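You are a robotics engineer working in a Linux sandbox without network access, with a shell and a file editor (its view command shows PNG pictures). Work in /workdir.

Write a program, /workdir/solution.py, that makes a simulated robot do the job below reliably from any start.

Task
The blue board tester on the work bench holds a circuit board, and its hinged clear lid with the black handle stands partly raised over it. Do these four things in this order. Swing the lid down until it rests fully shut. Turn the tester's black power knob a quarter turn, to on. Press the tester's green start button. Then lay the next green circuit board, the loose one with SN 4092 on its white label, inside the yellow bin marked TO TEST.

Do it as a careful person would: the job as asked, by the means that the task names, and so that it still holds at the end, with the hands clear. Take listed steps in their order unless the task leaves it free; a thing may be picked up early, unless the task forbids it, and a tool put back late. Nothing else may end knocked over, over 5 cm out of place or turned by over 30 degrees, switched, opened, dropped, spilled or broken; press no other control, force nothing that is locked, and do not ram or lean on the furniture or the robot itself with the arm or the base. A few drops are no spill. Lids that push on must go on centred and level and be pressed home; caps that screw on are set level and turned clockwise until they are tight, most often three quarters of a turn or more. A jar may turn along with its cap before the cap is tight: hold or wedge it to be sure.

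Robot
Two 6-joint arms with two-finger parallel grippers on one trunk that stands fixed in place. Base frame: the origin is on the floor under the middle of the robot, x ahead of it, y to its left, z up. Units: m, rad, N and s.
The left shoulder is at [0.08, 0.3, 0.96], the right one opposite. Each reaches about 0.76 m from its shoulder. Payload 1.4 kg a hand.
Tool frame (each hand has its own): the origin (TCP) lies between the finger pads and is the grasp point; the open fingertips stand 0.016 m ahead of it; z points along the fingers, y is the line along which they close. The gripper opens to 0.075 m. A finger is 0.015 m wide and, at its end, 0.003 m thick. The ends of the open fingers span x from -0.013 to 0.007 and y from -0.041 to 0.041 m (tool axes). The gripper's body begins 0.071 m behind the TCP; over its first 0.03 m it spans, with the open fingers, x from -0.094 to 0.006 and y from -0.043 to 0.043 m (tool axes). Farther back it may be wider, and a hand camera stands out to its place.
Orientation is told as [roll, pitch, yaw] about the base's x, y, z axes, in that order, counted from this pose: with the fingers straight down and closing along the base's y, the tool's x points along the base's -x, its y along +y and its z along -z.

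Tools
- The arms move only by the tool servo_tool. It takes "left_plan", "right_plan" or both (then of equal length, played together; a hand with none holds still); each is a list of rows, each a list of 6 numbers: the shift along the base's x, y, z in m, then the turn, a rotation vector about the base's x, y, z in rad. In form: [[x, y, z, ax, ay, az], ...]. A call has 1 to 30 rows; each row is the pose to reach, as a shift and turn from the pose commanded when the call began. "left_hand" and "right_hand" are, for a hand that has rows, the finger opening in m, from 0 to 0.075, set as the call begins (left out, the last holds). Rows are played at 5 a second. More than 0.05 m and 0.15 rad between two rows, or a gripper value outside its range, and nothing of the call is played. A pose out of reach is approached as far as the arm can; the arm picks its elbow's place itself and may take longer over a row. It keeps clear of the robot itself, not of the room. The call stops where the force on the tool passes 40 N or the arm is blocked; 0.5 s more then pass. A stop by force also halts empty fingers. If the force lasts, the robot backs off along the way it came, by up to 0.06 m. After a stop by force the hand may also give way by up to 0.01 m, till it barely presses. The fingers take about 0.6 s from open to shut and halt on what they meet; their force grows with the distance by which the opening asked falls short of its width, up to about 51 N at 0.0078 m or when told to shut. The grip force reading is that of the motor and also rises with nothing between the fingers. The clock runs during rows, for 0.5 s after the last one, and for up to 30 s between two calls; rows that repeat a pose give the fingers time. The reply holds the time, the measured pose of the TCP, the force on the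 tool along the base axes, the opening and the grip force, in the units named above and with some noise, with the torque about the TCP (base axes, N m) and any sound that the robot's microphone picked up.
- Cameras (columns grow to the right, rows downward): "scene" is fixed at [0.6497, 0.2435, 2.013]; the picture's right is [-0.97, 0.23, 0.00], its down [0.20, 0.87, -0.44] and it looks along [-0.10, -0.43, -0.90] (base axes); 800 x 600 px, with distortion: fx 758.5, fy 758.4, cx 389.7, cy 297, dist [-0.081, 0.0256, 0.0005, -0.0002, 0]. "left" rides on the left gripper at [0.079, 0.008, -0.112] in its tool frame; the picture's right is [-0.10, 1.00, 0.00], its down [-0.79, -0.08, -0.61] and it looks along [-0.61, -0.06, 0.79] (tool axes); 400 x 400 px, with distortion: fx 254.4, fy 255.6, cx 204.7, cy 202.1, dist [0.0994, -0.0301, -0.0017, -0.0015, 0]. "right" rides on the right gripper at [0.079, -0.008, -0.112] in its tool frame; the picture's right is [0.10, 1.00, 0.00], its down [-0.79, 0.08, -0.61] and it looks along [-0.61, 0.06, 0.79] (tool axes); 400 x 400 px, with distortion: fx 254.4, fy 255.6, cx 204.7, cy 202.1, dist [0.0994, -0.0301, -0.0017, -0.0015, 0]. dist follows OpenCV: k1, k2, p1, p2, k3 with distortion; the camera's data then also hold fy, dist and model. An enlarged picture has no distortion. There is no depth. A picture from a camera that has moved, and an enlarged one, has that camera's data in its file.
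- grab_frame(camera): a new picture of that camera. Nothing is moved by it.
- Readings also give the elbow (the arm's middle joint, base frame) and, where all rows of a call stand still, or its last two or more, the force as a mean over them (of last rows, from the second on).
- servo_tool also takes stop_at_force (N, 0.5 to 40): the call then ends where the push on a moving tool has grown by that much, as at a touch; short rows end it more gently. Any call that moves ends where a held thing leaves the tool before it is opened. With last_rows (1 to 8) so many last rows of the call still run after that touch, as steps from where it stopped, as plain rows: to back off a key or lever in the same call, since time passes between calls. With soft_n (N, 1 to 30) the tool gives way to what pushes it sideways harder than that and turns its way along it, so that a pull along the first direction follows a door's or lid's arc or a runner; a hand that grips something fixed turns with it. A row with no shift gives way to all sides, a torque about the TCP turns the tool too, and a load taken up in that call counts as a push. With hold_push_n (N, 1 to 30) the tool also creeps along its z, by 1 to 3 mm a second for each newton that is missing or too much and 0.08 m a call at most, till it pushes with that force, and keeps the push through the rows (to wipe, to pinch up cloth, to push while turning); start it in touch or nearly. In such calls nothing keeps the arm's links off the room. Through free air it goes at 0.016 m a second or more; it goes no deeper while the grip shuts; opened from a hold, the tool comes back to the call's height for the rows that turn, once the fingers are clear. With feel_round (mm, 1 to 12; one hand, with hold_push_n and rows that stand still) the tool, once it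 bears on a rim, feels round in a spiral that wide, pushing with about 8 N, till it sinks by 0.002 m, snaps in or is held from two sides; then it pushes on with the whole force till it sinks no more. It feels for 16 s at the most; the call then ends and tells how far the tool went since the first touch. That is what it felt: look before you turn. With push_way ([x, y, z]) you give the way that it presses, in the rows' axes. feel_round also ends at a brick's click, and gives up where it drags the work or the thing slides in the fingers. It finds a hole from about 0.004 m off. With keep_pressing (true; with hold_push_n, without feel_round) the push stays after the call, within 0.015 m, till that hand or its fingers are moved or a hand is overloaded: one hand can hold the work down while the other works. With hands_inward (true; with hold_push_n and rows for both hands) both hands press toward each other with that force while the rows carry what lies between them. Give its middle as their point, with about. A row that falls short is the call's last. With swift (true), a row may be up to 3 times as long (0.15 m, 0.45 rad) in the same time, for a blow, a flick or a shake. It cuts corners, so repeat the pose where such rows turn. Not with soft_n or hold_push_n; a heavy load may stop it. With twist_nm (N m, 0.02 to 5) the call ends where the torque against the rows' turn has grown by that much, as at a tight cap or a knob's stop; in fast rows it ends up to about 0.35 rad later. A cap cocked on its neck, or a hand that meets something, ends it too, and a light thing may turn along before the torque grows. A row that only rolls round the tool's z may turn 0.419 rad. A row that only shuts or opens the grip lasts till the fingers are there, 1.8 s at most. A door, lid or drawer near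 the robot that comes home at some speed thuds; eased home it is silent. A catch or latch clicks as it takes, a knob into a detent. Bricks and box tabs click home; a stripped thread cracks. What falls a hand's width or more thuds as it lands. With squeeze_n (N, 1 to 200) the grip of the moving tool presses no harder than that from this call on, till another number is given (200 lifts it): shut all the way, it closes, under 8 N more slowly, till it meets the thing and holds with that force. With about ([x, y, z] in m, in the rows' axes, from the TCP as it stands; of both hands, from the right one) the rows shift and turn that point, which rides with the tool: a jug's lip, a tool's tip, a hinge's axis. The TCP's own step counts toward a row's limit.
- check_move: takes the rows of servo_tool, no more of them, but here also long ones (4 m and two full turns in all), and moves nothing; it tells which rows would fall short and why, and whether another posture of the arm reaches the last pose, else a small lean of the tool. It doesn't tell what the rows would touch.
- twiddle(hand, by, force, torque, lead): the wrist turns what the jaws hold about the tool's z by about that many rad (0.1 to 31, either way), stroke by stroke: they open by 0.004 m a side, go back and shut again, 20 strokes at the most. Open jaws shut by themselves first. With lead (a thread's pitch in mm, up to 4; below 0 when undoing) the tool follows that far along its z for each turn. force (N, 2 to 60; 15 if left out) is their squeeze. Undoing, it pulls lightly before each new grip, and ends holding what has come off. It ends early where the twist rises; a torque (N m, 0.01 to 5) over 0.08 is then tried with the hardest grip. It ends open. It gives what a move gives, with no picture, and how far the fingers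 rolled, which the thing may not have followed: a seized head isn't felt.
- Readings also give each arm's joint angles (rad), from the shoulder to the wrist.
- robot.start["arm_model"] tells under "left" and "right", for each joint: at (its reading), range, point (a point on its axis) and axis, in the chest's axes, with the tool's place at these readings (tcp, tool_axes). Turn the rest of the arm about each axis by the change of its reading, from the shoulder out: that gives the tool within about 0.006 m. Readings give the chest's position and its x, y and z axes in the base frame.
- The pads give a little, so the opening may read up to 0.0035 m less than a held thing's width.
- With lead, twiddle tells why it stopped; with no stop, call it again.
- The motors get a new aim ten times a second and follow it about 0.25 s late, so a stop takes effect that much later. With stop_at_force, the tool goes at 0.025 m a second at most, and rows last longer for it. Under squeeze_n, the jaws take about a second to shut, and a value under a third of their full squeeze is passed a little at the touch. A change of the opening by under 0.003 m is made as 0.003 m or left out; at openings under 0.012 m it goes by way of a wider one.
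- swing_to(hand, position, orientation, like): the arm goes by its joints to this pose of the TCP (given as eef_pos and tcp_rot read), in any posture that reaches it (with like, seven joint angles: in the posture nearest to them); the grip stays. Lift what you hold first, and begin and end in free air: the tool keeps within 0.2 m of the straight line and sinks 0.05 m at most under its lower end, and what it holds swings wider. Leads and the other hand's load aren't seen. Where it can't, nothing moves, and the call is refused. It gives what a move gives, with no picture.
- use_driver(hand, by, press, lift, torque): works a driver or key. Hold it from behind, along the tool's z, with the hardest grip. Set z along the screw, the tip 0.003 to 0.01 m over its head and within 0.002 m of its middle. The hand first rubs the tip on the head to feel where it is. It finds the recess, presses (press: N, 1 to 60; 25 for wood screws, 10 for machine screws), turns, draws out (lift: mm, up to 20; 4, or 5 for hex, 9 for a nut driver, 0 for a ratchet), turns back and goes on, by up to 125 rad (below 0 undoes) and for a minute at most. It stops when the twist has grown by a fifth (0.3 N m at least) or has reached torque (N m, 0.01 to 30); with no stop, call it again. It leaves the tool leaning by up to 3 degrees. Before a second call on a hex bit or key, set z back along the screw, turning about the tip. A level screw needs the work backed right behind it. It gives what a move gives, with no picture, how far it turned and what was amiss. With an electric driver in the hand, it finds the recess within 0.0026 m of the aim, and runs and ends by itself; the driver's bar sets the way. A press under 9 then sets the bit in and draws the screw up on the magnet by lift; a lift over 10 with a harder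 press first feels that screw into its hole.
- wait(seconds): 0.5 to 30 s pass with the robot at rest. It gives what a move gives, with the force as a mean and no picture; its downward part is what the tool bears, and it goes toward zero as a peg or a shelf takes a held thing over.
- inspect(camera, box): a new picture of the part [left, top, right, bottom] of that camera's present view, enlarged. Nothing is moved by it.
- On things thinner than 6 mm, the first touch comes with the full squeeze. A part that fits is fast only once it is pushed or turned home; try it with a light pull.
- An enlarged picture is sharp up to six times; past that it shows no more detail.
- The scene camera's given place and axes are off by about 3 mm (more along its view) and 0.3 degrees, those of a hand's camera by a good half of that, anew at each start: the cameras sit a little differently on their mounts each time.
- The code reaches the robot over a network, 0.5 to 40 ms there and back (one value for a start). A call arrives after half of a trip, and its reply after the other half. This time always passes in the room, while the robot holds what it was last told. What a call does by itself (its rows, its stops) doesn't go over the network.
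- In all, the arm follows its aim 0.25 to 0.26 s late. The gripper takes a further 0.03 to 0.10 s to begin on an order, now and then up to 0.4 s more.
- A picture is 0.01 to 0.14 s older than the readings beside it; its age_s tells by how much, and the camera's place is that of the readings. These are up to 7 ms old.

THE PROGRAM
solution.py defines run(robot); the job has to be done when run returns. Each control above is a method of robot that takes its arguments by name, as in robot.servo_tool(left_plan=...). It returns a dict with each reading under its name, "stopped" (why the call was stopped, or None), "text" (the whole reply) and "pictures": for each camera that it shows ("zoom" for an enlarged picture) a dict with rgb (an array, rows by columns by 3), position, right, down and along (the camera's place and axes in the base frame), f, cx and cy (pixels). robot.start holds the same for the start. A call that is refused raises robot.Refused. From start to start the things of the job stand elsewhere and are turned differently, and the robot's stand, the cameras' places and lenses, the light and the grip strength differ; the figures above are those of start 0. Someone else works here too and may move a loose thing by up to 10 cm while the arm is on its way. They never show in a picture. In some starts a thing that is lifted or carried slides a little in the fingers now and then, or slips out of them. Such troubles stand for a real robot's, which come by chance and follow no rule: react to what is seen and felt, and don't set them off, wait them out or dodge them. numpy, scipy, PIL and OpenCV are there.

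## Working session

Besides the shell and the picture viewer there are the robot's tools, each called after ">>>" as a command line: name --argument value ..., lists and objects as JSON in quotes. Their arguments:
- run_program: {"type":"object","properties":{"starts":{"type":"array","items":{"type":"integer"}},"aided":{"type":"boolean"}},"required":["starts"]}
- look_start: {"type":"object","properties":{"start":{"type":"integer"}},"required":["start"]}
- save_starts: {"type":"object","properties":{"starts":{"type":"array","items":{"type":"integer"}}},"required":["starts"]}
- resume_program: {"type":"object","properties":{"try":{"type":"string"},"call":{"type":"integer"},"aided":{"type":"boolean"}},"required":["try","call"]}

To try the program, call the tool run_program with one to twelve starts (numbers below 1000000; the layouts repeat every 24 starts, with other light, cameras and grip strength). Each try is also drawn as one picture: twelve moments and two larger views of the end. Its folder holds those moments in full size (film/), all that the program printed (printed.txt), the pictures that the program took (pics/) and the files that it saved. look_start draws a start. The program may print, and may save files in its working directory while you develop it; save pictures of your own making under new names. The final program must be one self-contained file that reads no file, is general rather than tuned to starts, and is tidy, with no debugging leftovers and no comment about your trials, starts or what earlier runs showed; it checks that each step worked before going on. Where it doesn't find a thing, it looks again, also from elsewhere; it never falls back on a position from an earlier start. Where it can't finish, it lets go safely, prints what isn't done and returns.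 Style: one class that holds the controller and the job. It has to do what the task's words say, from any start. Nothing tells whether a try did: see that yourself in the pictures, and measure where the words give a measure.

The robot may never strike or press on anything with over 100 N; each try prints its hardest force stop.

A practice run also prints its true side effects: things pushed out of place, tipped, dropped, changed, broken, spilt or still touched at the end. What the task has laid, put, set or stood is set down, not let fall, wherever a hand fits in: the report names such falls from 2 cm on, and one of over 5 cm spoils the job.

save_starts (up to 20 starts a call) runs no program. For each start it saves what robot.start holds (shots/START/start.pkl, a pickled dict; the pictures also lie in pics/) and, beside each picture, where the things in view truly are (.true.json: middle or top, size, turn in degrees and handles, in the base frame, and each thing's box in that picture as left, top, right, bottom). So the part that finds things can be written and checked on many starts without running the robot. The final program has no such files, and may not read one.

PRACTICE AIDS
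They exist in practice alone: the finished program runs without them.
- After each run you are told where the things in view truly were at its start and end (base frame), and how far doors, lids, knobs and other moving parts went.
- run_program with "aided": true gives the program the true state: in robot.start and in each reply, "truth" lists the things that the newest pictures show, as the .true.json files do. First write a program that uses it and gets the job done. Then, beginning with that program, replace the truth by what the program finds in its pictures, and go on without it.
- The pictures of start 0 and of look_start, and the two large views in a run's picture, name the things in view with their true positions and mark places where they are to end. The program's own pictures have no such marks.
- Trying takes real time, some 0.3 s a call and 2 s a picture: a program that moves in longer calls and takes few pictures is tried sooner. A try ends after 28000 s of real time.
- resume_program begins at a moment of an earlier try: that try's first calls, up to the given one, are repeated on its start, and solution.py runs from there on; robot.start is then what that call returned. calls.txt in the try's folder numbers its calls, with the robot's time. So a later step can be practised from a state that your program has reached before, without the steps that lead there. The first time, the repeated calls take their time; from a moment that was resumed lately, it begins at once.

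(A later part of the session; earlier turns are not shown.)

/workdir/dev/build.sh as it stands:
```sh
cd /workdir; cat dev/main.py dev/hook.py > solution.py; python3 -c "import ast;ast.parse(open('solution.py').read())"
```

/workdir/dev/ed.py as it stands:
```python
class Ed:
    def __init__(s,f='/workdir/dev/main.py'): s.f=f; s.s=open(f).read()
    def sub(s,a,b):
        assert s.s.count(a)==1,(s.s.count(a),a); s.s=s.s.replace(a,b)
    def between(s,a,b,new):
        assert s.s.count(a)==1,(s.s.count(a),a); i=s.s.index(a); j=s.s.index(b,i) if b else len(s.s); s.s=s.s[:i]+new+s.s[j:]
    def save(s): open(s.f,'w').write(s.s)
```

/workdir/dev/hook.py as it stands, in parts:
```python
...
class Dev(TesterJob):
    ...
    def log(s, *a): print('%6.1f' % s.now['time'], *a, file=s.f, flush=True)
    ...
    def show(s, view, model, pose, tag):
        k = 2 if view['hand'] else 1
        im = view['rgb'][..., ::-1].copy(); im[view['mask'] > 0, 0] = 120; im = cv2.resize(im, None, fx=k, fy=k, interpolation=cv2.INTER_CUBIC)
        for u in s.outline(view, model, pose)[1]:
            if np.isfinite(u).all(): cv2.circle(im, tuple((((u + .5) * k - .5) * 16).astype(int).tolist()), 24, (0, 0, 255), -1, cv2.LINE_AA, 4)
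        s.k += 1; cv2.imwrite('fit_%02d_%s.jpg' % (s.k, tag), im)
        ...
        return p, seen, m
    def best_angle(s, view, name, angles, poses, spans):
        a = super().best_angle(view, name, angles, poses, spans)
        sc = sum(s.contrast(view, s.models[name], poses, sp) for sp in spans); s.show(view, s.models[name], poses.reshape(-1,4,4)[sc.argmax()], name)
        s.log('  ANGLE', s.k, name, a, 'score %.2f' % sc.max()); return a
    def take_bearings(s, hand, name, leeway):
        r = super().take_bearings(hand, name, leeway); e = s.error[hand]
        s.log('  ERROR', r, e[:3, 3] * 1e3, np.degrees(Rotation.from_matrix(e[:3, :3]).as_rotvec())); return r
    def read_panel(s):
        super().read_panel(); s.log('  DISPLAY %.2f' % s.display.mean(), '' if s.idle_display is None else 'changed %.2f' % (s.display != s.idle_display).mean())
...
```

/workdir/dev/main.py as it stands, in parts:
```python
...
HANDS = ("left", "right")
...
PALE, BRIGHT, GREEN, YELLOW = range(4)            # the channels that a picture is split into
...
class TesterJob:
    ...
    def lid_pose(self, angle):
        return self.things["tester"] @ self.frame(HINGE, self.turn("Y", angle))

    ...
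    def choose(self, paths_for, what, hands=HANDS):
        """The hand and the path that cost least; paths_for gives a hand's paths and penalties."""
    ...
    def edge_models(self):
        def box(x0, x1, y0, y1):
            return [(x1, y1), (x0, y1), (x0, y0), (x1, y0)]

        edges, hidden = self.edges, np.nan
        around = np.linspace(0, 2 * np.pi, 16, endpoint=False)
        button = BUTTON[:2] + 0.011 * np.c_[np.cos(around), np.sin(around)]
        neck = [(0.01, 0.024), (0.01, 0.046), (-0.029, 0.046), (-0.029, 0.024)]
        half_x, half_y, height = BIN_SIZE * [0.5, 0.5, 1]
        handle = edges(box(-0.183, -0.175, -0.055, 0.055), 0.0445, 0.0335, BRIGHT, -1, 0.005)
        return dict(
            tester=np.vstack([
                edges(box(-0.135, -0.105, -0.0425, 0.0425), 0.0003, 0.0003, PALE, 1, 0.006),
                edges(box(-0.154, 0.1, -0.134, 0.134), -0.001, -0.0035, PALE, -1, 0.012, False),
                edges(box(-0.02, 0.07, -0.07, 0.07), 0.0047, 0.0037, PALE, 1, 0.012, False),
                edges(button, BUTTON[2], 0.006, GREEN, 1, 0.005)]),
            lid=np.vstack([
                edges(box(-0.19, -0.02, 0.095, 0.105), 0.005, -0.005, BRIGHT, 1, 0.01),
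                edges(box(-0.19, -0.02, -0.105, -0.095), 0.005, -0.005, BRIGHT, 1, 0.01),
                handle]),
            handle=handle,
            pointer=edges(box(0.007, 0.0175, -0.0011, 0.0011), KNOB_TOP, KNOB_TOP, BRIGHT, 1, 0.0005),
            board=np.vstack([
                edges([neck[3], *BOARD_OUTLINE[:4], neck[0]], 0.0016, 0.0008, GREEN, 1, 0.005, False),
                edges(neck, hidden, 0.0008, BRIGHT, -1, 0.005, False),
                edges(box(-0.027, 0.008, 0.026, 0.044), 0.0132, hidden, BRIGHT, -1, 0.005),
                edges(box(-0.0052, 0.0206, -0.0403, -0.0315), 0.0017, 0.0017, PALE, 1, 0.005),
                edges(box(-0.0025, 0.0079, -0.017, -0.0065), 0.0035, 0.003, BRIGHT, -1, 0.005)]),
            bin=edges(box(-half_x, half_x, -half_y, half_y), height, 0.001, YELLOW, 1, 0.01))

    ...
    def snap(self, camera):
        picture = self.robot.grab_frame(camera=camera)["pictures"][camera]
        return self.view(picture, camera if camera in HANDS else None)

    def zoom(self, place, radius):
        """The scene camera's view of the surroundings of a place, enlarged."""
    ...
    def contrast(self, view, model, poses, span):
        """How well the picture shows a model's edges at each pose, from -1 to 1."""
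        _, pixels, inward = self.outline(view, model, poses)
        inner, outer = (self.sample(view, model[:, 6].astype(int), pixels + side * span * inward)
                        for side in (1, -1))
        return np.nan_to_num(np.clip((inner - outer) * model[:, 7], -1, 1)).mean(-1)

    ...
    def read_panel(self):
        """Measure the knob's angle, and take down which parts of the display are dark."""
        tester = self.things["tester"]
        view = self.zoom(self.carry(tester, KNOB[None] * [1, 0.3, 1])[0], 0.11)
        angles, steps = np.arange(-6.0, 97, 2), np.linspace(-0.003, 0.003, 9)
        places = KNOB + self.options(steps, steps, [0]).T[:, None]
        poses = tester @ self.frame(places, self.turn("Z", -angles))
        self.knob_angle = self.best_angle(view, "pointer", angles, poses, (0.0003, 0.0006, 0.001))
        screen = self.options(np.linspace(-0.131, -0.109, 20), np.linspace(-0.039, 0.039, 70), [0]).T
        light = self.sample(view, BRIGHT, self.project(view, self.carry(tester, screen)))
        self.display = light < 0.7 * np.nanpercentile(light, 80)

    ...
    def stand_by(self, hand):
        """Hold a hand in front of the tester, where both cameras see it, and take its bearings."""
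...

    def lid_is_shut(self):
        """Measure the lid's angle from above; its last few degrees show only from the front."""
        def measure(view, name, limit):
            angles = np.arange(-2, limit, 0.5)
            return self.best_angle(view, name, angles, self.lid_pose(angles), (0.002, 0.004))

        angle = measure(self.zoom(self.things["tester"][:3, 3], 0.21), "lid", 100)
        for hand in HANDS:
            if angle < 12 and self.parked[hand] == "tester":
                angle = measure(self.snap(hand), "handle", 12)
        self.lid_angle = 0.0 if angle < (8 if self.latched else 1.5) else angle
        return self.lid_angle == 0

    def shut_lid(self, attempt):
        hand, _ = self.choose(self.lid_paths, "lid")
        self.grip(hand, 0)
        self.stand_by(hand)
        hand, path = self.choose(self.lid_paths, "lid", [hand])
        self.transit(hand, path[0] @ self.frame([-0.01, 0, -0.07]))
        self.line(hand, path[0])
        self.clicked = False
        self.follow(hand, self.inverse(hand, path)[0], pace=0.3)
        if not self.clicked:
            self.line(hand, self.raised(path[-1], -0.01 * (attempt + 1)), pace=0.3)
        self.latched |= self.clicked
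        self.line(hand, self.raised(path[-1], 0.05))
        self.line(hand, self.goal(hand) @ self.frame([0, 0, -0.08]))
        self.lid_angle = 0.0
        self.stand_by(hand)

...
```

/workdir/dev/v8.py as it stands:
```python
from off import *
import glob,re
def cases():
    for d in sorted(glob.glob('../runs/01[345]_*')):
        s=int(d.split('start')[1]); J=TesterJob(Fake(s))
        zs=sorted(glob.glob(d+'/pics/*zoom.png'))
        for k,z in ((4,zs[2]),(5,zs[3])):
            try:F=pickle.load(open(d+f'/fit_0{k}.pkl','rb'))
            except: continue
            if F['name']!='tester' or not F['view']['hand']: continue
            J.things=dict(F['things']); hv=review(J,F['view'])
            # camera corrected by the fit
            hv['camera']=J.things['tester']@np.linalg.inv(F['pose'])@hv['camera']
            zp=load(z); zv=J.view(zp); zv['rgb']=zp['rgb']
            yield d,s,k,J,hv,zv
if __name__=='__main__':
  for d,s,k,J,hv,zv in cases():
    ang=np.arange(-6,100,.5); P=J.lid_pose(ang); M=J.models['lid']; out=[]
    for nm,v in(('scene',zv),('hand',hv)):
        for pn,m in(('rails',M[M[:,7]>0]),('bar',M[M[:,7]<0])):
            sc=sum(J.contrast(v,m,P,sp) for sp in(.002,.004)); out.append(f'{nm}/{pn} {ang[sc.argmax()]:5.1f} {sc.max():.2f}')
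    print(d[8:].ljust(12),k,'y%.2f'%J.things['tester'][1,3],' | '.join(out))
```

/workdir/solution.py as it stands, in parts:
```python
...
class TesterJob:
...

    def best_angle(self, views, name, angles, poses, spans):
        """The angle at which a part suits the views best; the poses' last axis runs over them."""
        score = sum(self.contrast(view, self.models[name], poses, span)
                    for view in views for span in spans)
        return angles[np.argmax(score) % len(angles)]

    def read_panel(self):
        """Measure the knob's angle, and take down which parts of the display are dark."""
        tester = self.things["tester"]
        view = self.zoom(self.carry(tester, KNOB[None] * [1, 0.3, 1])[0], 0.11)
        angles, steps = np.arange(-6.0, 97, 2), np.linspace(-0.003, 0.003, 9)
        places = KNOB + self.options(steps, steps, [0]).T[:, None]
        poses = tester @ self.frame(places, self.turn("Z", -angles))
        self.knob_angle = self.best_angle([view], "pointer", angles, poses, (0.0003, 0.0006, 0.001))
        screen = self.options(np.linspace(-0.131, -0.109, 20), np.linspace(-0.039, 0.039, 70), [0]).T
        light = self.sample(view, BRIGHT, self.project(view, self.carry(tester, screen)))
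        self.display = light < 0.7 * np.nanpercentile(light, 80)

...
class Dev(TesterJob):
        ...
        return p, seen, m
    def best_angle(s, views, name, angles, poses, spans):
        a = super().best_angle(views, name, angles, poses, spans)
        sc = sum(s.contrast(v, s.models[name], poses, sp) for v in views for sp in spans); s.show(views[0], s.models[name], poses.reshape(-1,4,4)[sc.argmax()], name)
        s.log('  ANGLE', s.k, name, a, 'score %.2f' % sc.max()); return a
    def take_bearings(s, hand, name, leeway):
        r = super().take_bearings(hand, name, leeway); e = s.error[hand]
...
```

View /tmp/a.jpg

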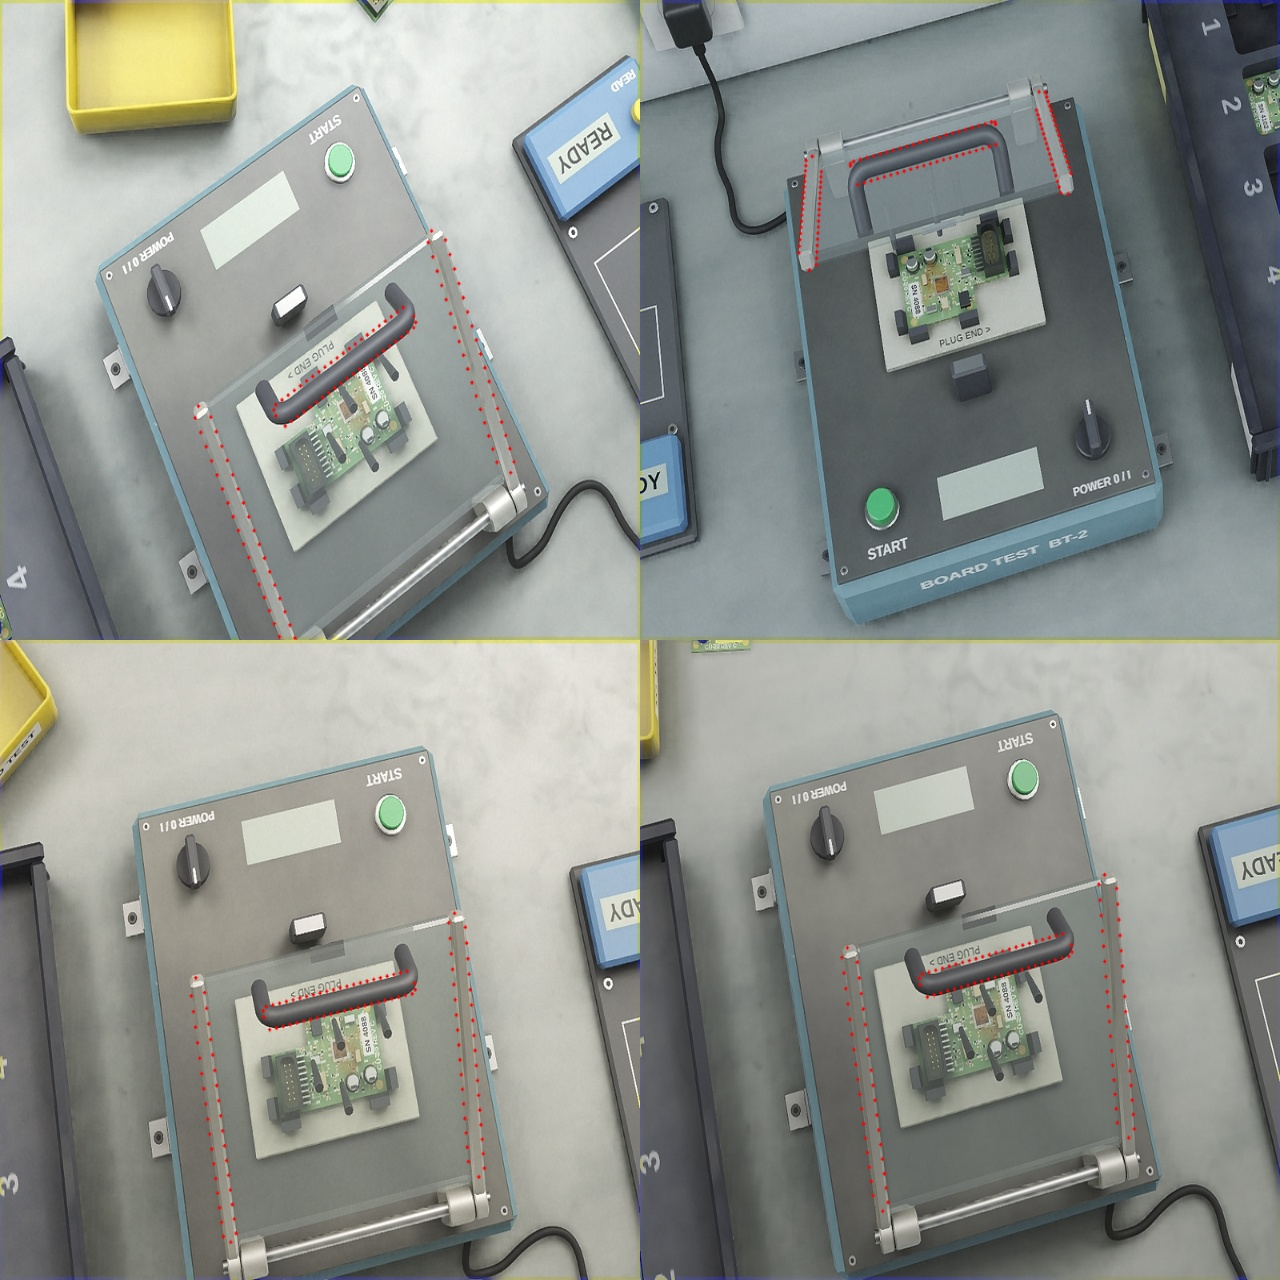

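```bash
cd /workdir/dev; cat > v9.py <<'E'
from v8 import *
R={}
for d,s,k,J,hv,zv in cases():
    ang=np.arange(-2,100,.5); P=J.lid_pose(ang); M=J.models['lid']; t=35 if k==4 else 0; o=abs(ang-t)>9
    f=lambda v,m:sum(J.contrast(v,m,P,sp) for sp in(.002,.004))
    sr,sb,hr,hb=f(zv,M[M[:,7]>0]),f(zv,M[M[:,7]<0]),f(hv,M[M[:,7]>0]),f(hv,M[M[:,7]<0])
    for w in(.3,.4,.5,.6,.7):
        for h in(0,.5,1):
            sc=(1-w)*(sr+h*hr)+w*(sb+h*hb); R.setdefault((k,w,h),[]).append((sc[~o].max()-sc[o].max(),ang[sc.argmax()]))
for k,v in R.items():
    v=np.array(v); print(k,np.sort(v[:,0])[:4].round(2).tolist(),v[:,1].min(),v[:,1].max())
print((M[:,7]<0).mean())
E
python3 v9.py
```

```text
(4, 0.3, 0) [0.03, 0.09, 0.17, 0.3] 34.5 35.0
(4, 0.3, 0.5) [0.24, 0.27, 0.38, 0.48] 34.0 35.0
(4, 0.3, 1) [0.25, 0.37, 0.45, 0.59] 34.0 35.0
(4, 0.4, 0) [0.13, 0.21, 0.27, 0.48] 34.5 35.0
(4, 0.4, 0.5) [0.31, 0.36, 0.42, 0.59] 34.0 35.0
(4, 0.4, 1) [0.34, 0.45, 0.57, 0.61] 34.0 35.0
(4, 0.5, 0) [0.23, 0.28, 0.36, 0.45] 34.5 35.0
(4, 0.5, 0.5) [0.38, 0.46, 0.46, 0.53] 34.5 35.0
(4, 0.5, 1) [0.44, 0.46, 0.52, 0.58] 34.0 35.0
(4, 0.6, 0) [0.32, 0.33, 0.34, 0.38] 34.5 37.5
(4, 0.6, 0.5) [0.44, 0.45, 0.48, 0.49] 34.5 35.0
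(4, 0.6, 1) [0.32, 0.48, 0.53, 0.55] 34.0 35.0
(4, 0.7, 0) [0.19, 0.3, 0.32, 0.33] 34.5 37.5
(4, 0.7, 0.5) [0.35, 0.37, 0.38, 0.38] 34.5 35.0
(4, 0.7, 1) [0.18, 0.33, 0.38, 0.41] 34.5 35.0
(5, 0.3, 0) [0.17, 0.37, 0.44, 0.49] -1.0 5.0
(5, 0.3, 0.5) [0.32, 0.34, 0.35, 0.56] -0.5 5.0
(5, 0.3, 1) [0.29, 0.47, 0.47, 0.48] -0.5 5.0
(5, 0.4, 0) [0.18, 0.35, 0.43, 0.52] -1.0 7.0
(5, 0.4, 0.5) [0.33, 0.4, 0.42, 0.61] -0.5 5.0
(5, 0.4, 1) [0.45, 0.5, 0.6, 0.73] -0.5 5.0
(5, 0.5, 0) [0.2, 0.33, 0.43, 0.51] -1.0 7.0
(5, 0.5, 0.5) [0.35, 0.47, 0.5, 0.64] -0.5 4.5
(5, 0.5, 1) [0.58, 0.6, 0.75, 0.77] -0.5 0.0
(5, 0.6, 0) [0.22, 0.32, 0.39, 0.43] -1.0 7.0
(5, 0.6, 0.5) [0.42, 0.54, 0.58, 0.6] -0.5 4.5
(5, 0.6, 1) [0.72, 0.76, 0.81, 0.91] -0.5 0.0
(5, 0.7, 0) [0.24, 0.28, 0.31, 0.33] -1.0 7.0
(5, 0.7, 0.5) [0.48, 0.56, 0.56, 0.62] -0.5 4.5
(5, 0.7, 1) [0.83, 0.84, 0.87, 0.94] -0.5 0.0
0.4
```

```bash
cd /workdir/dev; python3 - <<'E'
from ed import Ed
e=Ed()
e.sub('0.0445, 0.0335, BRIGHT, -1, 0.005)\n','0.0445, 0.0335, BRIGHT, -1, 0.0026)\n')
e.between('    def best_angle(','    def read_panel','''    def best_angle(self, views, name, angles, poses, spans):
        """The angle at which a part suits the views best; the poses' last axis runs over them."""
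        score = sum(self.contrast(view, self.models[name], poses, span)
                    for view in views for span in spans)
        return angles[np.argmax(score) % len(angles)]

''')
e.sub('self.best_angle(view, "pointer"','self.best_angle([view], "pointer"')
e.between('    def lid_is_shut(','    def shut_lid','''    def lid_is_shut(self):
        """Measure the lid's angle. Its last few degrees show only from the front, at its handle."""
        def measure(views, name, limit):
            angles = np.arange(-2, limit, 0.5)
            return self.best_angle(views, name, angles, self.lid_pose(angles), (0.002, 0.004))

        fronts = [self.snap(hand) for hand in HANDS if self.parked[hand] == "tester"]
        angle = measure([self.zoom(self.things["tester"][:3, 3], 0.21)] + fronts, "lid", 100)
        if fronts and angle < 12:
            angle = measure(fronts, "handle", 12)
        self.lid_angle = 0.0 if angle < (8 if self.latched else 1.5) else angle
        return self.lid_angle == 0 and bool(fronts)

''')
e.sub('''        self.stand_by(hand)
        hand, path = self.choose(self.lid_paths, "lid", [hand])
''','''        self.stand_by(hand)
        if self.lid_is_shut():
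            return
        hand, path = self.choose(self.lid_paths, "lid", [hand])
''')
e.save()
h=Ed('/workdir/dev/hook.py')
h.between('    def best_angle','    def take_bearings','''    def best_angle(s, views, name, angles, poses, spans):
        a = super().best_angle(views, name, angles, poses, spans)
        sc = sum(s.contrast(v, s.models[name], poses, sp) for v in views for sp in spans); s.show(views[0], s.models[name], poses.reshape(-1,4,4)[sc.argmax()], name)
        s.log('  ANGLE', s.k, name, a, 'score %.2f' % sc.max()); return a
''')
h.save()
E
bash build.sh
```

```text
(no output)
```

>>> run_program --starts '[43,44,47,25,26,27,28,29,30,31,32,33]'

```text
start 43: the program ran to its end; ended at 163 s after 91 calls; force stops 0; side effects: none; picture: runs/016_start43/film.png
truly, at the start (base frame, m): tester lid middle [0.812, -0.1, 1.056], turned to 35.0 degrees (shut 0.0, open 100.0); tester power switch middle [0.647, -0.19, 0.966], turned to 0.0 degrees (shut 0.0, open 90.0); green start button middle [0.645, -0.01, 0.961], slid to -0.0 (shut 0.0, open 0.004); circuit board middle [0.374, -0.186, 0.887], turned 136.0 degrees; test bin top [0.423, -0.493, 0.884], turned 151.0 degrees; to test bin middle [0.423, -0.493, 0.91], turned 151.0 degrees; passed bin middle [0.68, 0.4, 0.91], turned -180.0 degrees; circuit board middle [0.668, -0.448, 0.918], turned 179.0 degrees; yellow read button middle [0.745, 0.272, 0.914], slid to -0.0 (shut 0.0, open 0.004)
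truly, at the end (base frame, m): tester lid middle [0.793, -0.1, 0.998], turned to 0.0 degrees (shut 0.0, open 100.0); tester power switch middle [0.647, -0.19, 0.966], turned to 90.0 degrees (shut 0.0, open 90.0); green start button middle [0.645, -0.01, 0.961], slid to -0.0 (shut 0.0, open 0.004); circuit board middle [0.423, -0.493, 0.891], turned -119.0 degrees; test bin top [0.423, -0.493, 0.884], turned 151.0 degrees; to test bin middle [0.423, -0.493, 0.91], turned 151.0 degrees
truly, parts that move: tester lid turns from 0 (shut) to 100 (open) degrees: 35 at the start, -0 to 35 on the way, 0 at the end; tester power switch turns from 0 (shut) to 90 (open) degrees: 0 at the start, 0 to 90 on the way, 90 at the end; green start button slides from 0 (shut) to 4 (open) mm: -0 at the start, -0 to 4 on the way, -0 at the end; yellow read button slides from 0 (shut) to 4 (open) mm: -0 at the start, -0 to -0 on the way, -0 at the end
sim 162 s real 316 s

start 44: the program ran to its end; ended at 193 s after 108 calls; force stops 0; side effects: none; picture: runs/016_start44/film.png
truly, at the start (base frame, m): tester lid middle [0.812, -0.1, 1.056], turned to 35.0 degrees (shut 0.0, open 100.0); tester power switch middle [0.647, -0.19, 0.966], turned to 0.0 degrees (shut 0.0, open 90.0); green start button middle [0.645, -0.01, 0.961], slid to -0.0 (shut 0.0, open 0.004); circuit board middle [0.428, -0.017, 0.887], turned -3.0 degrees; test bin top [0.466, -0.389, 0.884], turned 33.0 degrees; to test bin middle [0.466, -0.389, 0.91], turned 33.0 degrees; passed bin middle [0.68, 0.4, 0.91], turned -180.0 degrees; circuit board middle [0.668, -0.448, 0.918], turned 179.0 degrees; yellow read button middle [0.745, 0.272, 0.914], slid to -0.0 (shut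 0.0, open 0.004); rework bin middle [0.68, 0.535, 0.91], turned -180.0 degrees
truly, at the end (base frame, m): tester lid middle [0.793, -0.1, 0.998], turned to 0.0 degrees (shut 0.0, open 100.0); tester power switch middle [0.647, -0.19, 0.966], turned to 89.8 degrees (shut 0.0, open 90.0); green start button middle [0.645, -0.01, 0.961], slid to -0.0 (shut 0.0, open 0.004); circuit board middle [0.458, -0.402, 0.891], turned -56.0 degrees; test bin top [0.466, -0.389, 0.884], turned 34.0 degrees; to test bin middle [0.466, -0.389, 0.91], turned 34.0 degrees
truly, parts that move: tester lid turns from 0 (shut) to 100 (open) degrees: 35 at the start, -0 to 35 on the way, 0 at the end; tester power switch turns from 0 (shut) to 90 (open) degrees: 0 at the start, 0 to 89.8 on the way, 89.8 at the end; green start button slides from 0 (shut) to 4 (open) mm: -0 at the start, -0 to 4 on the way, -0 at the end; yellow read button slides from 0 (shut) to 4 (open) mm: -0 at the start, -0 to -0 on the way, -0 at the end
sim 192 s real 366 s

start 47: the program ran to its end; ended at 169 s after 93 calls; force stops 0; side effects: none; picture: runs/016_start47/film.png
truly, at the start (base frame, m): tester lid middle [0.812, -0.1, 1.056], turned to 35.0 degrees (shut 0.0, open 100.0); tester power switch middle [0.647, -0.19, 0.966], turned to 0.0 degrees (shut 0.0, open 90.0); green start button middle [0.645, -0.01, 0.961], slid to -0.0 (shut 0.0, open 0.004); circuit board middle [0.54, -0.002, 0.887], turned 119.0 degrees; test bin top [0.414, -0.184, 0.884], turned 48.0 degrees; to test bin middle [0.414, -0.184, 0.91], turned 48.0 degrees; circuit board middle [0.668, -0.448, 0.918], turned 179.0 degrees; passed bin middle [0.68, 0.4, 0.91], turned -180.0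 degrees; circuit board middle [0.668, -0.56, 0.918], turned 180.0 degrees; yellow read button middle [0.745, 0.272, 0.914], slid to -0.0 (shut 0.0, open 0.004)
truly, at the end (base frame, m): tester lid middle [0.793, -0.1, 0.998], turned to 0.0 degrees (shut 0.0, open 100.0); tester power switch middle [0.647, -0.19, 0.966], turned to 90.0 degrees (shut 0.0, open 90.0); green start button middle [0.645, -0.01, 0.961], slid to -0.0 (shut 0.0, open 0.004); circuit board middle [0.434, -0.184, 0.891], turned 139.0 degrees; test bin top [0.414, -0.184, 0.884], turned 48.0 degrees; to test bin middle [0.414, -0.184, 0.91], turned 48.0 degrees
truly, parts that move: tester lid turns from 0 (shut) to 100 (open) degrees: 35 at the start, -0 to 35 on the way, 0 at the end; tester power switch turns from 0 (shut) to 90 (open) degrees: 0 at the start, 0 to 90 on the way, 90 at the end; green start button slides from 0 (shut) to 4 (open) mm: -0 at the start, -0 to 4 on the way, -0 at the end; yellow read button slides from 0 (shut) to 4 (open) mm: -0 at the start, -0 to -0 on the way, -0 at the end
sim 168 s real 298 s

start 25: the program ran to its end; ended at 174 s after 98 calls; force stops 0; side effects: none; picture: runs/016_start25/film.png
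truly, at the start (base frame, m): tester lid middle [0.812, 0.15, 1.056], turned to 35.0 degrees (shut 0.0, open 100.0); tester power switch middle [0.647, 0.06, 0.966], turned to 0.0 degrees (shut 0.0, open 90.0); green start button middle [0.645, 0.24, 0.961], slid to -0.0 (shut 0.0, open 0.004); circuit board middle [0.473, 0.091, 0.887], turned 18.0 degrees; test bin top [0.446, -0.207, 0.884], turned -22.0 degrees; to test bin middle [0.446, -0.207, 0.91], turned -22.0 degrees; circuit board middle [0.668, -0.422, 0.918], turned -180.0 degrees; circuit board middle [0.668, -0.31, 0.918], turned 180.0 degrees; circuit board middle [0.668, -0.198, 0.918], turned 179.0 degrees
truly, at the end (base frame, m): tester lid middle [0.793, 0.15, 0.998], turned to 0.0 degrees (shut 0.0, open 100.0); tester power switch middle [0.647, 0.06, 0.966], turned to 90.0 degrees (shut 0.0, open 90.0); green start button middle [0.645, 0.24, 0.961], slid to -0.0 (shut 0.0, open 0.004); circuit board middle [0.468, -0.199, 0.891], turned 68.0 degrees; test bin top [0.446, -0.207, 0.884], turned -22.0 degrees; white near button middle [0.394, -0.73, 0.904], slid to -0.0 (shut 0.0, open 0.004); to test bin middle [0.446, -0.207, 0.91], turned -22.0 degrees; drive switch middle [0.495, -0.735, 0.909], turned to 0.0 degrees (shut 0.0, open 90.0); clamp switch middle [0.495, -0.81, 0.909], turned to 0.0 degrees (shut 0.0, open 90.0)
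truly, parts that move: tester lid turns from 0 (shut) to 100 (open) degrees: 35 at the start, -0 to 35 on the way, 0 at the end; tester power switch turns from 0 (shut) to 90 (open) degrees: 0 at the start, 0 to 90 on the way, 90 at the end; green start button slides from 0 (shut) to 4 (open) mm: -0 at the start, -0 to 4 on the way, -0 at the end; yellow read button slides from 0 (shut) to 4 (open) mm: -0 at the start, -0 to -0 on the way, -0 at the end; white near button slides from 0 (shut) to 4 (open) mm: -0 at the start, -0 to -0 on the way, -0 at the end; drive switch turns from 0 (shut) to 90 (open) degrees: 0 at the start, 0 to 0 on the way, 0 at the end; clamp switch turns from 0 (shut) to 90 (open) degrees: 0 at the start, 0 to 0 on the way, 0 at the end
sim 173 s real 322 s

start 26: the program ran to its end; ended at 174 s after 96 calls; force stops 0; side effects: none; picture: runs/016_start26/film.png
truly, at the start (base frame, m): tester lid middle [0.812, -0.15, 1.056], turned to 35.0 degrees (shut 0.0, open 100.0); tester power switch middle [0.647, -0.24, 0.966], turned to 0.0 degrees (shut 0.0, open 90.0); green start button middle [0.645, -0.06, 0.961], slid to -0.0 (shut 0.0, open 0.004); circuit board middle [0.464, 0.135, 0.887], turned -140.0 degrees; test bin top [0.447, -0.153, 0.884], turned 14.0 degrees; to test bin middle [0.447, -0.153, 0.91], turned 14.0 degrees; passed bin middle [0.68, 0.35, 0.91], turned -180.0 degrees; yellow read button middle [0.745, 0.222, 0.914], slid to -0.0 (shut 0.0, open 0.004)
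truly, at the end (base frame, m): tester lid middle [0.793, -0.15, 0.998], turned to -0.0 degrees (shut 0.0, open 100.0); tester power switch middle [0.647, -0.24, 0.966], turned to 90.0 degrees (shut 0.0, open 90.0); green start button middle [0.645, -0.06, 0.961], slid to -0.0 (shut 0.0, open 0.004); circuit board middle [0.471, -0.151, 0.891], turned 105.0 degrees; test bin top [0.447, -0.153, 0.884], turned 14.0 degrees; to test bin middle [0.447, -0.153, 0.91], turned 14.0 degrees
truly, parts that move: tester lid turns from 0 (shut) to 100 (open) degrees: 35 at the start, 0 to 35 on the way, -0 at the end; tester power switch turns from 0 (shut) to 90 (open) degrees: 0 at the start, 0 to 90 on the way, 90 at the end; green start button slides from 0 (shut) to 4 (open) mm: -0 at the start, -0 to 4 on the way, -0 at the end; yellow read button slides from 0 (shut) to 4 (open) mm: -0 at the start, -0 to -0 on the way, -0 at the end
sim 174 s real 308 s

start 27: the program ran to its end; ended at 170 s after 96 calls; force stops 0; side effects: none; picture: runs/016_start27/film.png
truly, at the start (base frame, m): tester lid middle [0.812, -0.25, 1.056], turned to 35.0 degrees (shut 0.0, open 100.0); tester power switch middle [0.647, -0.34, 0.966], turned to 0.0 degrees (shut 0.0, open 90.0); green start button middle [0.645, -0.16, 0.961], slid to -0.0 (shut 0.0, open 0.004); circuit board middle [0.385, 0.092, 0.887], turned -41.0 degrees; test bin top [0.472, -0.235, 0.884], turned -168.0 degrees; to test bin middle [0.472, -0.235, 0.91], turned -168.0 degrees; passed bin middle [0.68, 0.25, 0.91], turned -180.0 degrees; rework bin middle [0.68, 0.385, 0.91], turned -180.0 degrees; circuit board middle [0.668, -0.598, 0.918], turned 179.0 degrees
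truly, at the end (base frame, m): tester lid middle [0.793, -0.25, 0.998], turned to 0.0 degrees (shut 0.0, open 100.0); tester power switch middle [0.647, -0.34, 0.966], turned to 90.0 degrees (shut 0.0, open 90.0); green start button middle [0.645, -0.16, 0.961], slid to -0.0 (shut 0.0, open 0.004); circuit board middle [0.457, -0.238, 0.891], turned -168.0 degrees; test bin top [0.472, -0.235, 0.884], turned -168.0 degrees; to test bin middle [0.472, -0.235, 0.91], turned -168.0 degrees
truly, parts that move: tester lid turns from 0 (shut) to 100 (open) degrees: 35 at the start, -0 to 35 on the way, 0 at the end; tester power switch turns from 0 (shut) to 90 (open) degrees: 0 at the start, 0 to 90 on the way, 90 at the end; green start button slides from 0 (shut) to 4 (open) mm: -0 at the start, -0 to 4 on the way, -0 at the end; yellow read button slides from 0 (shut) to 4 (open) mm: -0 at the start, -0 to -0 on the way, -0 at the end
sim 169 s real 303 s

start 28: the program ran to its end; ended at 168 s after 96 calls; force stops 0; side effects: none; picture: runs/016_start28/film.png
truly, at the start (base frame, m): tester lid middle [0.812, 0.15, 1.056], turned to 35.0 degrees (shut 0.0, open 100.0); tester power switch middle [0.647, 0.06, 0.966], turned to 0.0 degrees (shut 0.0, open 90.0); green start button middle [0.645, 0.24, 0.961], slid to -0.0 (shut 0.0, open 0.004); circuit board middle [0.472, 0.261, 0.887], turned 67.0 degrees; test bin top [0.495, -0.008, 0.884], turned 122.0 degrees; to test bin middle [0.495, -0.008, 0.91], turned 122.0 degrees; circuit board middle [0.668, -0.198, 0.918], turned 179.0 degrees; circuit board middle [0.668, -0.31, 0.918], turned 180.0 degrees; circuit board middle [0.668, -0.422, 0.918], turned -180.0 degrees
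truly, at the end (base frame, m): tester lid middle [0.793, 0.15, 0.998], turned to -0.0 degrees (shut 0.0, open 100.0); tester power switch middle [0.647, 0.06, 0.966], turned to 90.0 degrees (shut 0.0, open 90.0); green start button middle [0.645, 0.24, 0.961], slid to -0.0 (shut 0.0, open 0.004); circuit board middle [0.517, -0.015, 0.891], turned 21.0 degrees; test bin top [0.495, -0.008, 0.884], turned 122.0 degrees; white near button middle [0.394, -0.73, 0.904], slid to -0.0 (shut 0.0, open 0.004); black far button middle [0.394, -0.78, 0.904], slid to -0.0 (shut 0.0, open 0.004); drive switch middle [0.495, -0.735, 0.909], turned to 0.0 degrees (shut 0.0, open 90.0); clamp switch middle [0.495, -0.81, 0.909], turned to 0.0 degrees (shut 0.0, open 90.0)
truly, parts that move: tester lid turns from 0 (shut) to 100 (open) degrees: 35 at the start, -0 to 35 on the way, -0 at the end; tester power switch turns from 0 (shut) to 90 (open) degrees: 0 at the start, 0 to 90 on the way, 90 at the end; green start button slides from 0 (shut) to 4 (open) mm: -0 at the start, -0 to 4 on the way, -0 at the end; white near button slides from 0 (shut) to 4 (open) mm: -0 at the start, -0 to -0 on the way, -0 at the end; black far button slides from 0 (shut) to 4 (open) mm: -0 at the start, -0 to -0 on the way, -0 at the end; drive switch turns from 0 (shut) to 90 (open) degrees: 0 at the start, 0 to 0 on the way, 0 at the end; clamp switch turns from 0 (shut) to 90 (open) degrees: 0 at the start, 0 to 0 on the way, 0 at the end; yellow read button slides from 0 (shut) to 4 (open) mm: -0 at the start, -0 to -0 on the way, -0 at the end
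sim 167 s real 314 s

start 29: the program ran to its end; ended at 175 s after 99 calls; force stops 0; side effects: none; picture: runs/016_start29/film.png
truly, at the start (base frame, m): tester lid middle [0.812, 0.15, 1.056], turned to 35.0 degrees (shut 0.0, open 100.0); tester power switch middle [0.647, 0.06, 0.966], turned to 0.0 degrees (shut 0.0, open 90.0); green start button middle [0.645, 0.24, 0.961], slid to -0.0 (shut 0.0, open 0.004); circuit board middle [0.459, 0.179, 0.887], turned -92.0 degrees; test bin top [0.391, -0.079, 0.884], turned 100.0 degrees; to test bin middle [0.391, -0.079, 0.91], turned 100.0 degrees; circuit board middle [0.668, -0.198, 0.918], turned 179.0 degrees; circuit board middle [0.668, -0.31, 0.918], turned 180.0 degrees; circuit board middle [0.668, -0.422, 0.918], turned -180.0 degrees; circuit board middle [0.741, -0.198, 0.918], turned -179.0 degrees
truly, at the end (base frame, m): tester lid middle [0.793, 0.15, 0.998], turned to 0.0 degrees (shut 0.0, open 100.0); tester power switch middle [0.647, 0.06, 0.966], turned to 89.7 degrees (shut 0.0, open 90.0); green start button middle [0.645, 0.24, 0.961], slid to -0.0 (shut 0.0, open 0.004); circuit board middle [0.379, -0.066, 0.891], turned -169.0 degrees; test bin top [0.391, -0.079, 0.884], turned 100.0 degrees; white near button middle [0.394, -0.73, 0.904], slid to -0.0 (shut 0.0, open 0.004); black far button middle [0.394, -0.78, 0.904], slid to -0.0 (shut 0.0, open 0.004); drive switch middle [0.495, -0.735, 0.909], turned to 0.0 degrees (shut 0.0, open 90.0); clamp switch middle [0.495, -0.81, 0.909], turned to 0.0 degrees (shut 0.0, open 90.0)
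truly, parts that move: tester lid turns from 0 (shut) to 100 (open) degrees: 35 at the start, -0 to 35 on the way, 0 at the end; tester power switch turns from 0 (shut) to 90 (open) degrees: 0 at the start, 0 to 89.7 on the way, 89.7 at the end; green start button slides from 0 (shut) to 4 (open) mm: -0 at the start, -0 to 4 on the way, -0 at the end; yellow read button slides from 0 (shut) to 4 (open) mm: -0 at the start, -0 to -0 on the way, -0 at the end; white near button slides from 0 (shut) to 4 (open) mm: -0 at the start, -0 to -0 on the way, -0 at the end; black far button slides from 0 (shut) to 4 (open) mm: -0 at the start, -0 to -0 on the way, -0 at the end; drive switch turns from 0 (shut) to 90 (open) degrees: 0 at the start, 0 to 0 on the way, 0 at the end; clamp switch turns from 0 (shut) to 90 (open) degrees: 0 at the start, 0 to 0 on the way, 0 at the end
sim 174 s real 334 s

start 30: the program ran to its end; ended at 160 s after 93 calls; force stops 0; side effects: none; picture: runs/016_start30/film.png
truly, at the start (base frame, m): tester lid middle [0.812, 0.15, 1.056], turned to 35.0 degrees (shut 0.0, open 100.0); tester power switch middle [0.647, 0.06, 0.966], turned to 0.0 degrees (shut 0.0, open 90.0); green start button middle [0.645, 0.24, 0.961], slid to -0.0 (shut 0.0, open 0.004); circuit board middle [0.445, 0.292, 0.887], turned -160.0 degrees; test bin top [0.398, 0.083, 0.884], turned 65.0 degrees; to test bin middle [0.398, 0.083, 0.91], turned 65.0 degrees; circuit board middle [0.668, -0.198, 0.918], turned 179.0 degrees; circuit board middle [0.668, -0.31, 0.918], turned 180.0 degrees; circuit board middle [0.668, -0.422, 0.918], turned -180.0 degrees
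truly, at the end (base frame, m): tester lid middle [0.793, 0.15, 0.998], turned to -0.0 degrees (shut 0.0, open 100.0); tester power switch middle [0.647, 0.06, 0.966], turned to 90.0 degrees (shut 0.0, open 90.0); green start button middle [0.645, 0.24, 0.961], slid to -0.0 (shut 0.0, open 0.004); circuit board middle [0.415, 0.098, 0.891], turned 155.0 degrees; test bin top [0.398, 0.083, 0.884], turned 65.0 degrees; white near button middle [0.394, -0.73, 0.904], slid to -0.0 (shut 0.0, open 0.004); black far button middle [0.394, -0.78, 0.904], slid to -0.0 (shut 0.0, open 0.004); drive switch middle [0.495, -0.735, 0.909], turned to 0.0 degrees (shut 0.0, open 90.0); to test bin middle [0.398, 0.083, 0.91], turned 65.0 degrees; clamp switch middle [0.495, -0.81, 0.909], turned to 0.0 degrees (shut 0.0, open 90.0)
truly, parts that move: tester lid turns from 0 (shut) to 100 (open) degrees: 35 at the start, -0 to 35 on the way, -0 at the end; tester power switch turns from 0 (shut) to 90 (open) degrees: 0 at the start, 0 to 90 on the way, 90 at the end; green start button slides from 0 (shut) to 4 (open) mm: -0 at the start, -0 to 4 on the way, -0 at the end; yellow read button slides from 0 (shut) to 4 (open) mm: -0 at the start, -0 to -0 on the way, -0 at the end; white near button slides from 0 (shut) to 4 (open) mm: -0 at the start, -0 to -0 on the way, -0 at the end; black far button slides from 0 (shut) to 4 (open) mm: -0 at the start, -0 to -0 on the way, -0 at the end; drive switch turns from 0 (shut) to 90 (open) degrees: 0 at the start, 0 to 0 on the way, 0 at the end; clamp switch turns from 0 (shut) to 90 (open) degrees: 0 at the start, 0 to 0 on the way, 0 at the end
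sim 159 s real 279 s

start 31: the program ran to its end; ended at 154 s after 90 calls; force stops 0; side effects: none; picture: runs/016_start31/film.png
truly, at the start (base frame, m): tester lid middle [0.812, -0.2, 1.056], turned to 35.0 degrees (shut 0.0, open 100.0); tester power switch middle [0.647, -0.29, 0.966], turned to 0.0 degrees (shut 0.0, open 90.0); green start button middle [0.645, -0.11, 0.961], slid to -0.0 (shut 0.0, open 0.004); circuit board middle [0.434, -0.121, 0.887], turned 19.0 degrees; test bin top [0.387, -0.358, 0.884], turned -70.0 degrees; to test bin middle [0.387, -0.358, 0.91], turned -70.0 degrees; passed bin middle [0.68, 0.3, 0.91], turned -180.0 degrees; rework bin middle [0.68, 0.435, 0.91], turned -180.0 degrees
truly, at the end (base frame, m): tester lid middle [0.793, -0.2, 0.998], turned to 0.0 degrees (shut 0.0, open 100.0); tester power switch middle [0.647, -0.29, 0.966], turned to 90.0 degrees (shut 0.0, open 90.0); green start button middle [0.645, -0.11, 0.961], slid to -0.0 (shut 0.0, open 0.004); circuit board middle [0.396, -0.371, 0.891], turned 20.0 degrees; test bin top [0.387, -0.358, 0.884], turned -71.0 degrees; to test bin middle [0.387, -0.358, 0.91], turned -71.0 degrees
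truly, parts that move: tester lid turns from 0 (shut) to 100 (open) degrees: 35 at the start, -0 to 35 on the way, 0 at the end; tester power switch turns from 0 (shut) to 90 (open) degrees: 0 at the start, 0 to 90 on the way, 90 at the end; green start button slides from 0 (shut) to 4 (open) mm: -0 at the start, -0 to 4 on the way, -0 at the end; yellow read button slides from 0 (shut) to 4 (open) mm: -0 at the start, -0 to -0 on the way, -0 at the end
sim 152 s real 293 s

start 32: the program ran to its end; ended at 170 s after 95 calls; force stops 0; side effects: none; picture: runs/016_start32/film.png
truly, at the start (base frame, m): tester lid middle [0.812, -0.25, 1.056], turned to 35.0 degrees (shut 0.0, open 100.0); tester power switch middle [0.647, -0.34, 0.966], turned to 0.0 degrees (shut 0.0, open 90.0); green start button middle [0.645, -0.16, 0.961], slid to -0.0 (shut 0.0, open 0.004); circuit board middle [0.482, 0.104, 0.887], turned -73.0 degrees; test bin top [0.492, -0.138, 0.884], turned -16.0 degrees; to test bin middle [0.492, -0.138, 0.91], turned -16.0 degrees; passed bin middle [0.68, 0.25, 0.91], turned -180.0 degrees; rework bin middle [0.68, 0.385, 0.91], turned -180.0 degrees
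truly, at the end (base frame, m): tester lid middle [0.793, -0.25, 0.998], turned to 0.0 degrees (shut 0.0, open 100.0); tester power switch middle [0.647, -0.34, 0.966], turned to 90.0 degrees (shut 0.0, open 90.0); green start button middle [0.645, -0.16, 0.961], slid to -0.0 (shut 0.0, open 0.004); circuit board middle [0.51, -0.135, 0.891], turned -16.0 degrees; test bin top [0.493, -0.138, 0.884], turned -16.0 degrees; to test bin middle [0.493, -0.138, 0.91], turned -16.0 degrees
truly, parts that move: tester lid turns from 0 (shut) to 100 (open) degrees: 35 at the start, -0 to 35 on the way, 0 at the end; tester power switch turns from 0 (shut) to 90 (open) degrees: 0 at the start, 0 to 90 on the way, 90 at the end; green start button slides from 0 (shut) to 4 (open) mm: -0 at the start, -0 to 4 on the way, -0 at the end; yellow read button slides from 0 (shut) to 4 (open) mm: -0 at the start, -0 to -0 on the way, -0 at the end
sim 169 s real 329 s

start 33: the program ran to its end; ended at 164 s after 92 calls; force stops 0; side effects: none; picture: runs/016_start33/film.png
truly, at the start (base frame, m): tester lid middle [0.812, -0.15, 1.056], turned to 35.0 degrees (shut 0.0, open 100.0); tester power switch middle [0.647, -0.24, 0.966], turned to 0.0 degrees (shut 0.0, open 90.0); green start button middle [0.645, -0.06, 0.961], slid to -0.0 (shut 0.0, open 0.004); circuit board middle [0.404, -0.228, 0.887], turned 70.0 degrees; test bin top [0.434, -0.404, 0.884], turned -84.0 degrees; to test bin middle [0.434, -0.404, 0.91], turned -84.0 degrees; passed bin middle [0.68, 0.35, 0.91], turned -180.0 degrees; yellow read button middle [0.745, 0.222, 0.914], slid to -0.0 (shut 0.0, open 0.004); rework bin middle [0.68, 0.485, 0.91], turned -180.0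 degrees
truly, at the end (base frame, m): tester lid middle [0.793, -0.15, 0.998], turned to 0.0 degrees (shut 0.0, open 100.0); tester power switch middle [0.647, -0.24, 0.966], turned to 90.0 degrees (shut 0.0, open 90.0); green start button middle [0.645, -0.06, 0.961], slid to -0.0 (shut 0.0, open 0.004); circuit board middle [0.44, -0.432, 0.891], turned 7.0 degrees; test bin top [0.434, -0.404, 0.884], turned -83.0 degrees; to test bin middle [0.434, -0.404, 0.91], turned -83.0 degrees
truly, parts that move: tester lid turns from 0 (shut) to 100 (open) degrees: 35 at the start, -0 to 35 on the way, 0 at the end; tester power switch turns from 0 (shut) to 90 (open) degrees: 0 at the start, 0 to 90 on the way, 90 at the end; green start button slides from 0 (shut) to 4 (open) mm: -0 at the start, -0 to 4 on the way, -0 at the end; yellow read button slides from 0 (shut) to 4 (open) mm: -0 at the start, -0 to -0 on the way, -0 at the end
sim 162 s real 313 s
```

```bash
cd /workdir; cp dev/main.py dev/main_016.py; python3 dev/summ.py runs/016_*
```

```text
016_start25 L34 L34 <c> L-0 H-0 P2 <c> P90 P90 <c> P90 D.29 21:.85/.83 22:.85/.82 23:.78/.84 24:.78/.80 25:.61/.76 26:.62/.75 | tes0.99 bis1.00 teh0.77 bos0.95 
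016_start26 L35 L35 <c> L0 H-0 P0 <c> P92 P92 <c> P92 D.29 21:.75/.73 22:.75/.73 23:.85/.90 24:.85/.90 25:.66/.75 26:.65/.81 <['left hand out of reachapproached as far as the arm can']> [l32] | tes0.97 bis1.00 teh0.72 bos0.97 
016_start27 L34 L34 <c> L0 H-1 P0 <c> P90 P90 <c> P90 D.28 21:.44/.93 22:.44/.93 23:.46/.94 24:.46/.94 25:.67/.97 26:.67/.91 | tes0.97 bis0.98 teh0.76 bos0.72 
016_start28 L34 L34 <c> L0 H-0 P0 <c> P90 P90 <c> P90 D.28 21:.85/.86 22:.85/.86 23:.85/.81 24:.86/.70 25:.62/.68 26:.62/.62 | tes0.97 bis0.96 teh0.76 bos0.84 
016_start29 L35 L34 <c> L-0 H-0 P-2 <c> P90 P90 <c> P90 D.29 21:.78/.91 22:.78/.90 23:.73/.89 24:.73/.91 25:.65/.88 26:.65/.97 | tes0.97 bis0.98 teh0.83 bos0.88 
016_start30 L35 L35 <c> L-0 H-0 P0 <c> P90 P90 <c> P90 D.28 21:.85/.88 22:.85/.86 23:.78/.95 24:.78/.94 25:.65/.84 26:.65/.87 <['left hand out of reachapproached as far as the arm can']> [l32] | tes0.98 bis0.98 teh0.78 bos0.89 
016_start31 L34 L34 <c> L-0 H-1 P2 <c> P90 P90 <c> P90 D.28 21:.85/.88 22:.85/.88 23:.68/.96 24:.68/.96 25:.60/.90 26:.59/.85 | tes0.97 bis0.98 teh0.82 bos0.89 
016_start32 L34 L34 <c> L-0 H-0 P-4 <c> P90 P90 <c> P90 D.28 21:.24/.84 22:.86/.35 23:.58/.92 24:.58/.92 25:.67/.89 26:.67/.86 | tes0.97 bis1.00 teh0.78 bos0.88 
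016_start33 L35 L35 <c> L0 H-0 P0 <c> P92 P92 <c> P92 D.29 21:.78/.93 22:.78/.93 23:.68/.94 24:.68/.94 25:.58/.97 26:.58/.90 | tes0.95 bis0.70 teh0.80 bos0.98 
016_start43 L35 L35 <c> L6 H-0 P0 <c> P90 P90 <c> P90 D.28 21:.85/.81 22:.85/.81 23:.85/.89 24:.85/.89 25:.64/.87 26:.64/.85 | tes0.98 bis0.98 teh0.66 bos0.91 
016_start44 L35 L35 <c> L0 H-0 P0 <c> P90 P90 <c> P90 D.29 21:.78/.91 22:.78/.91 23:.66/.97 24:.66/.97 <stopped in row 6> 27:.78/.94 28:.78/.93 29:.66/.99 30:.66/.99 31:.59/.93 32:.59/.92 | tes0.96 bis0.96 teh0.70 bos0.96 
016_start47 L35 L35 <c> L-0 H-1 P0 <c> P90 P90 REJECT <c> <c> P90 D.29 21:.56/.74 22:.55/.77 23:.85/.81 24:.85/.81 25:.66/.84 26:.66/.86 | tes0.97 bis1.00 teh0.65 bos0.94 
```

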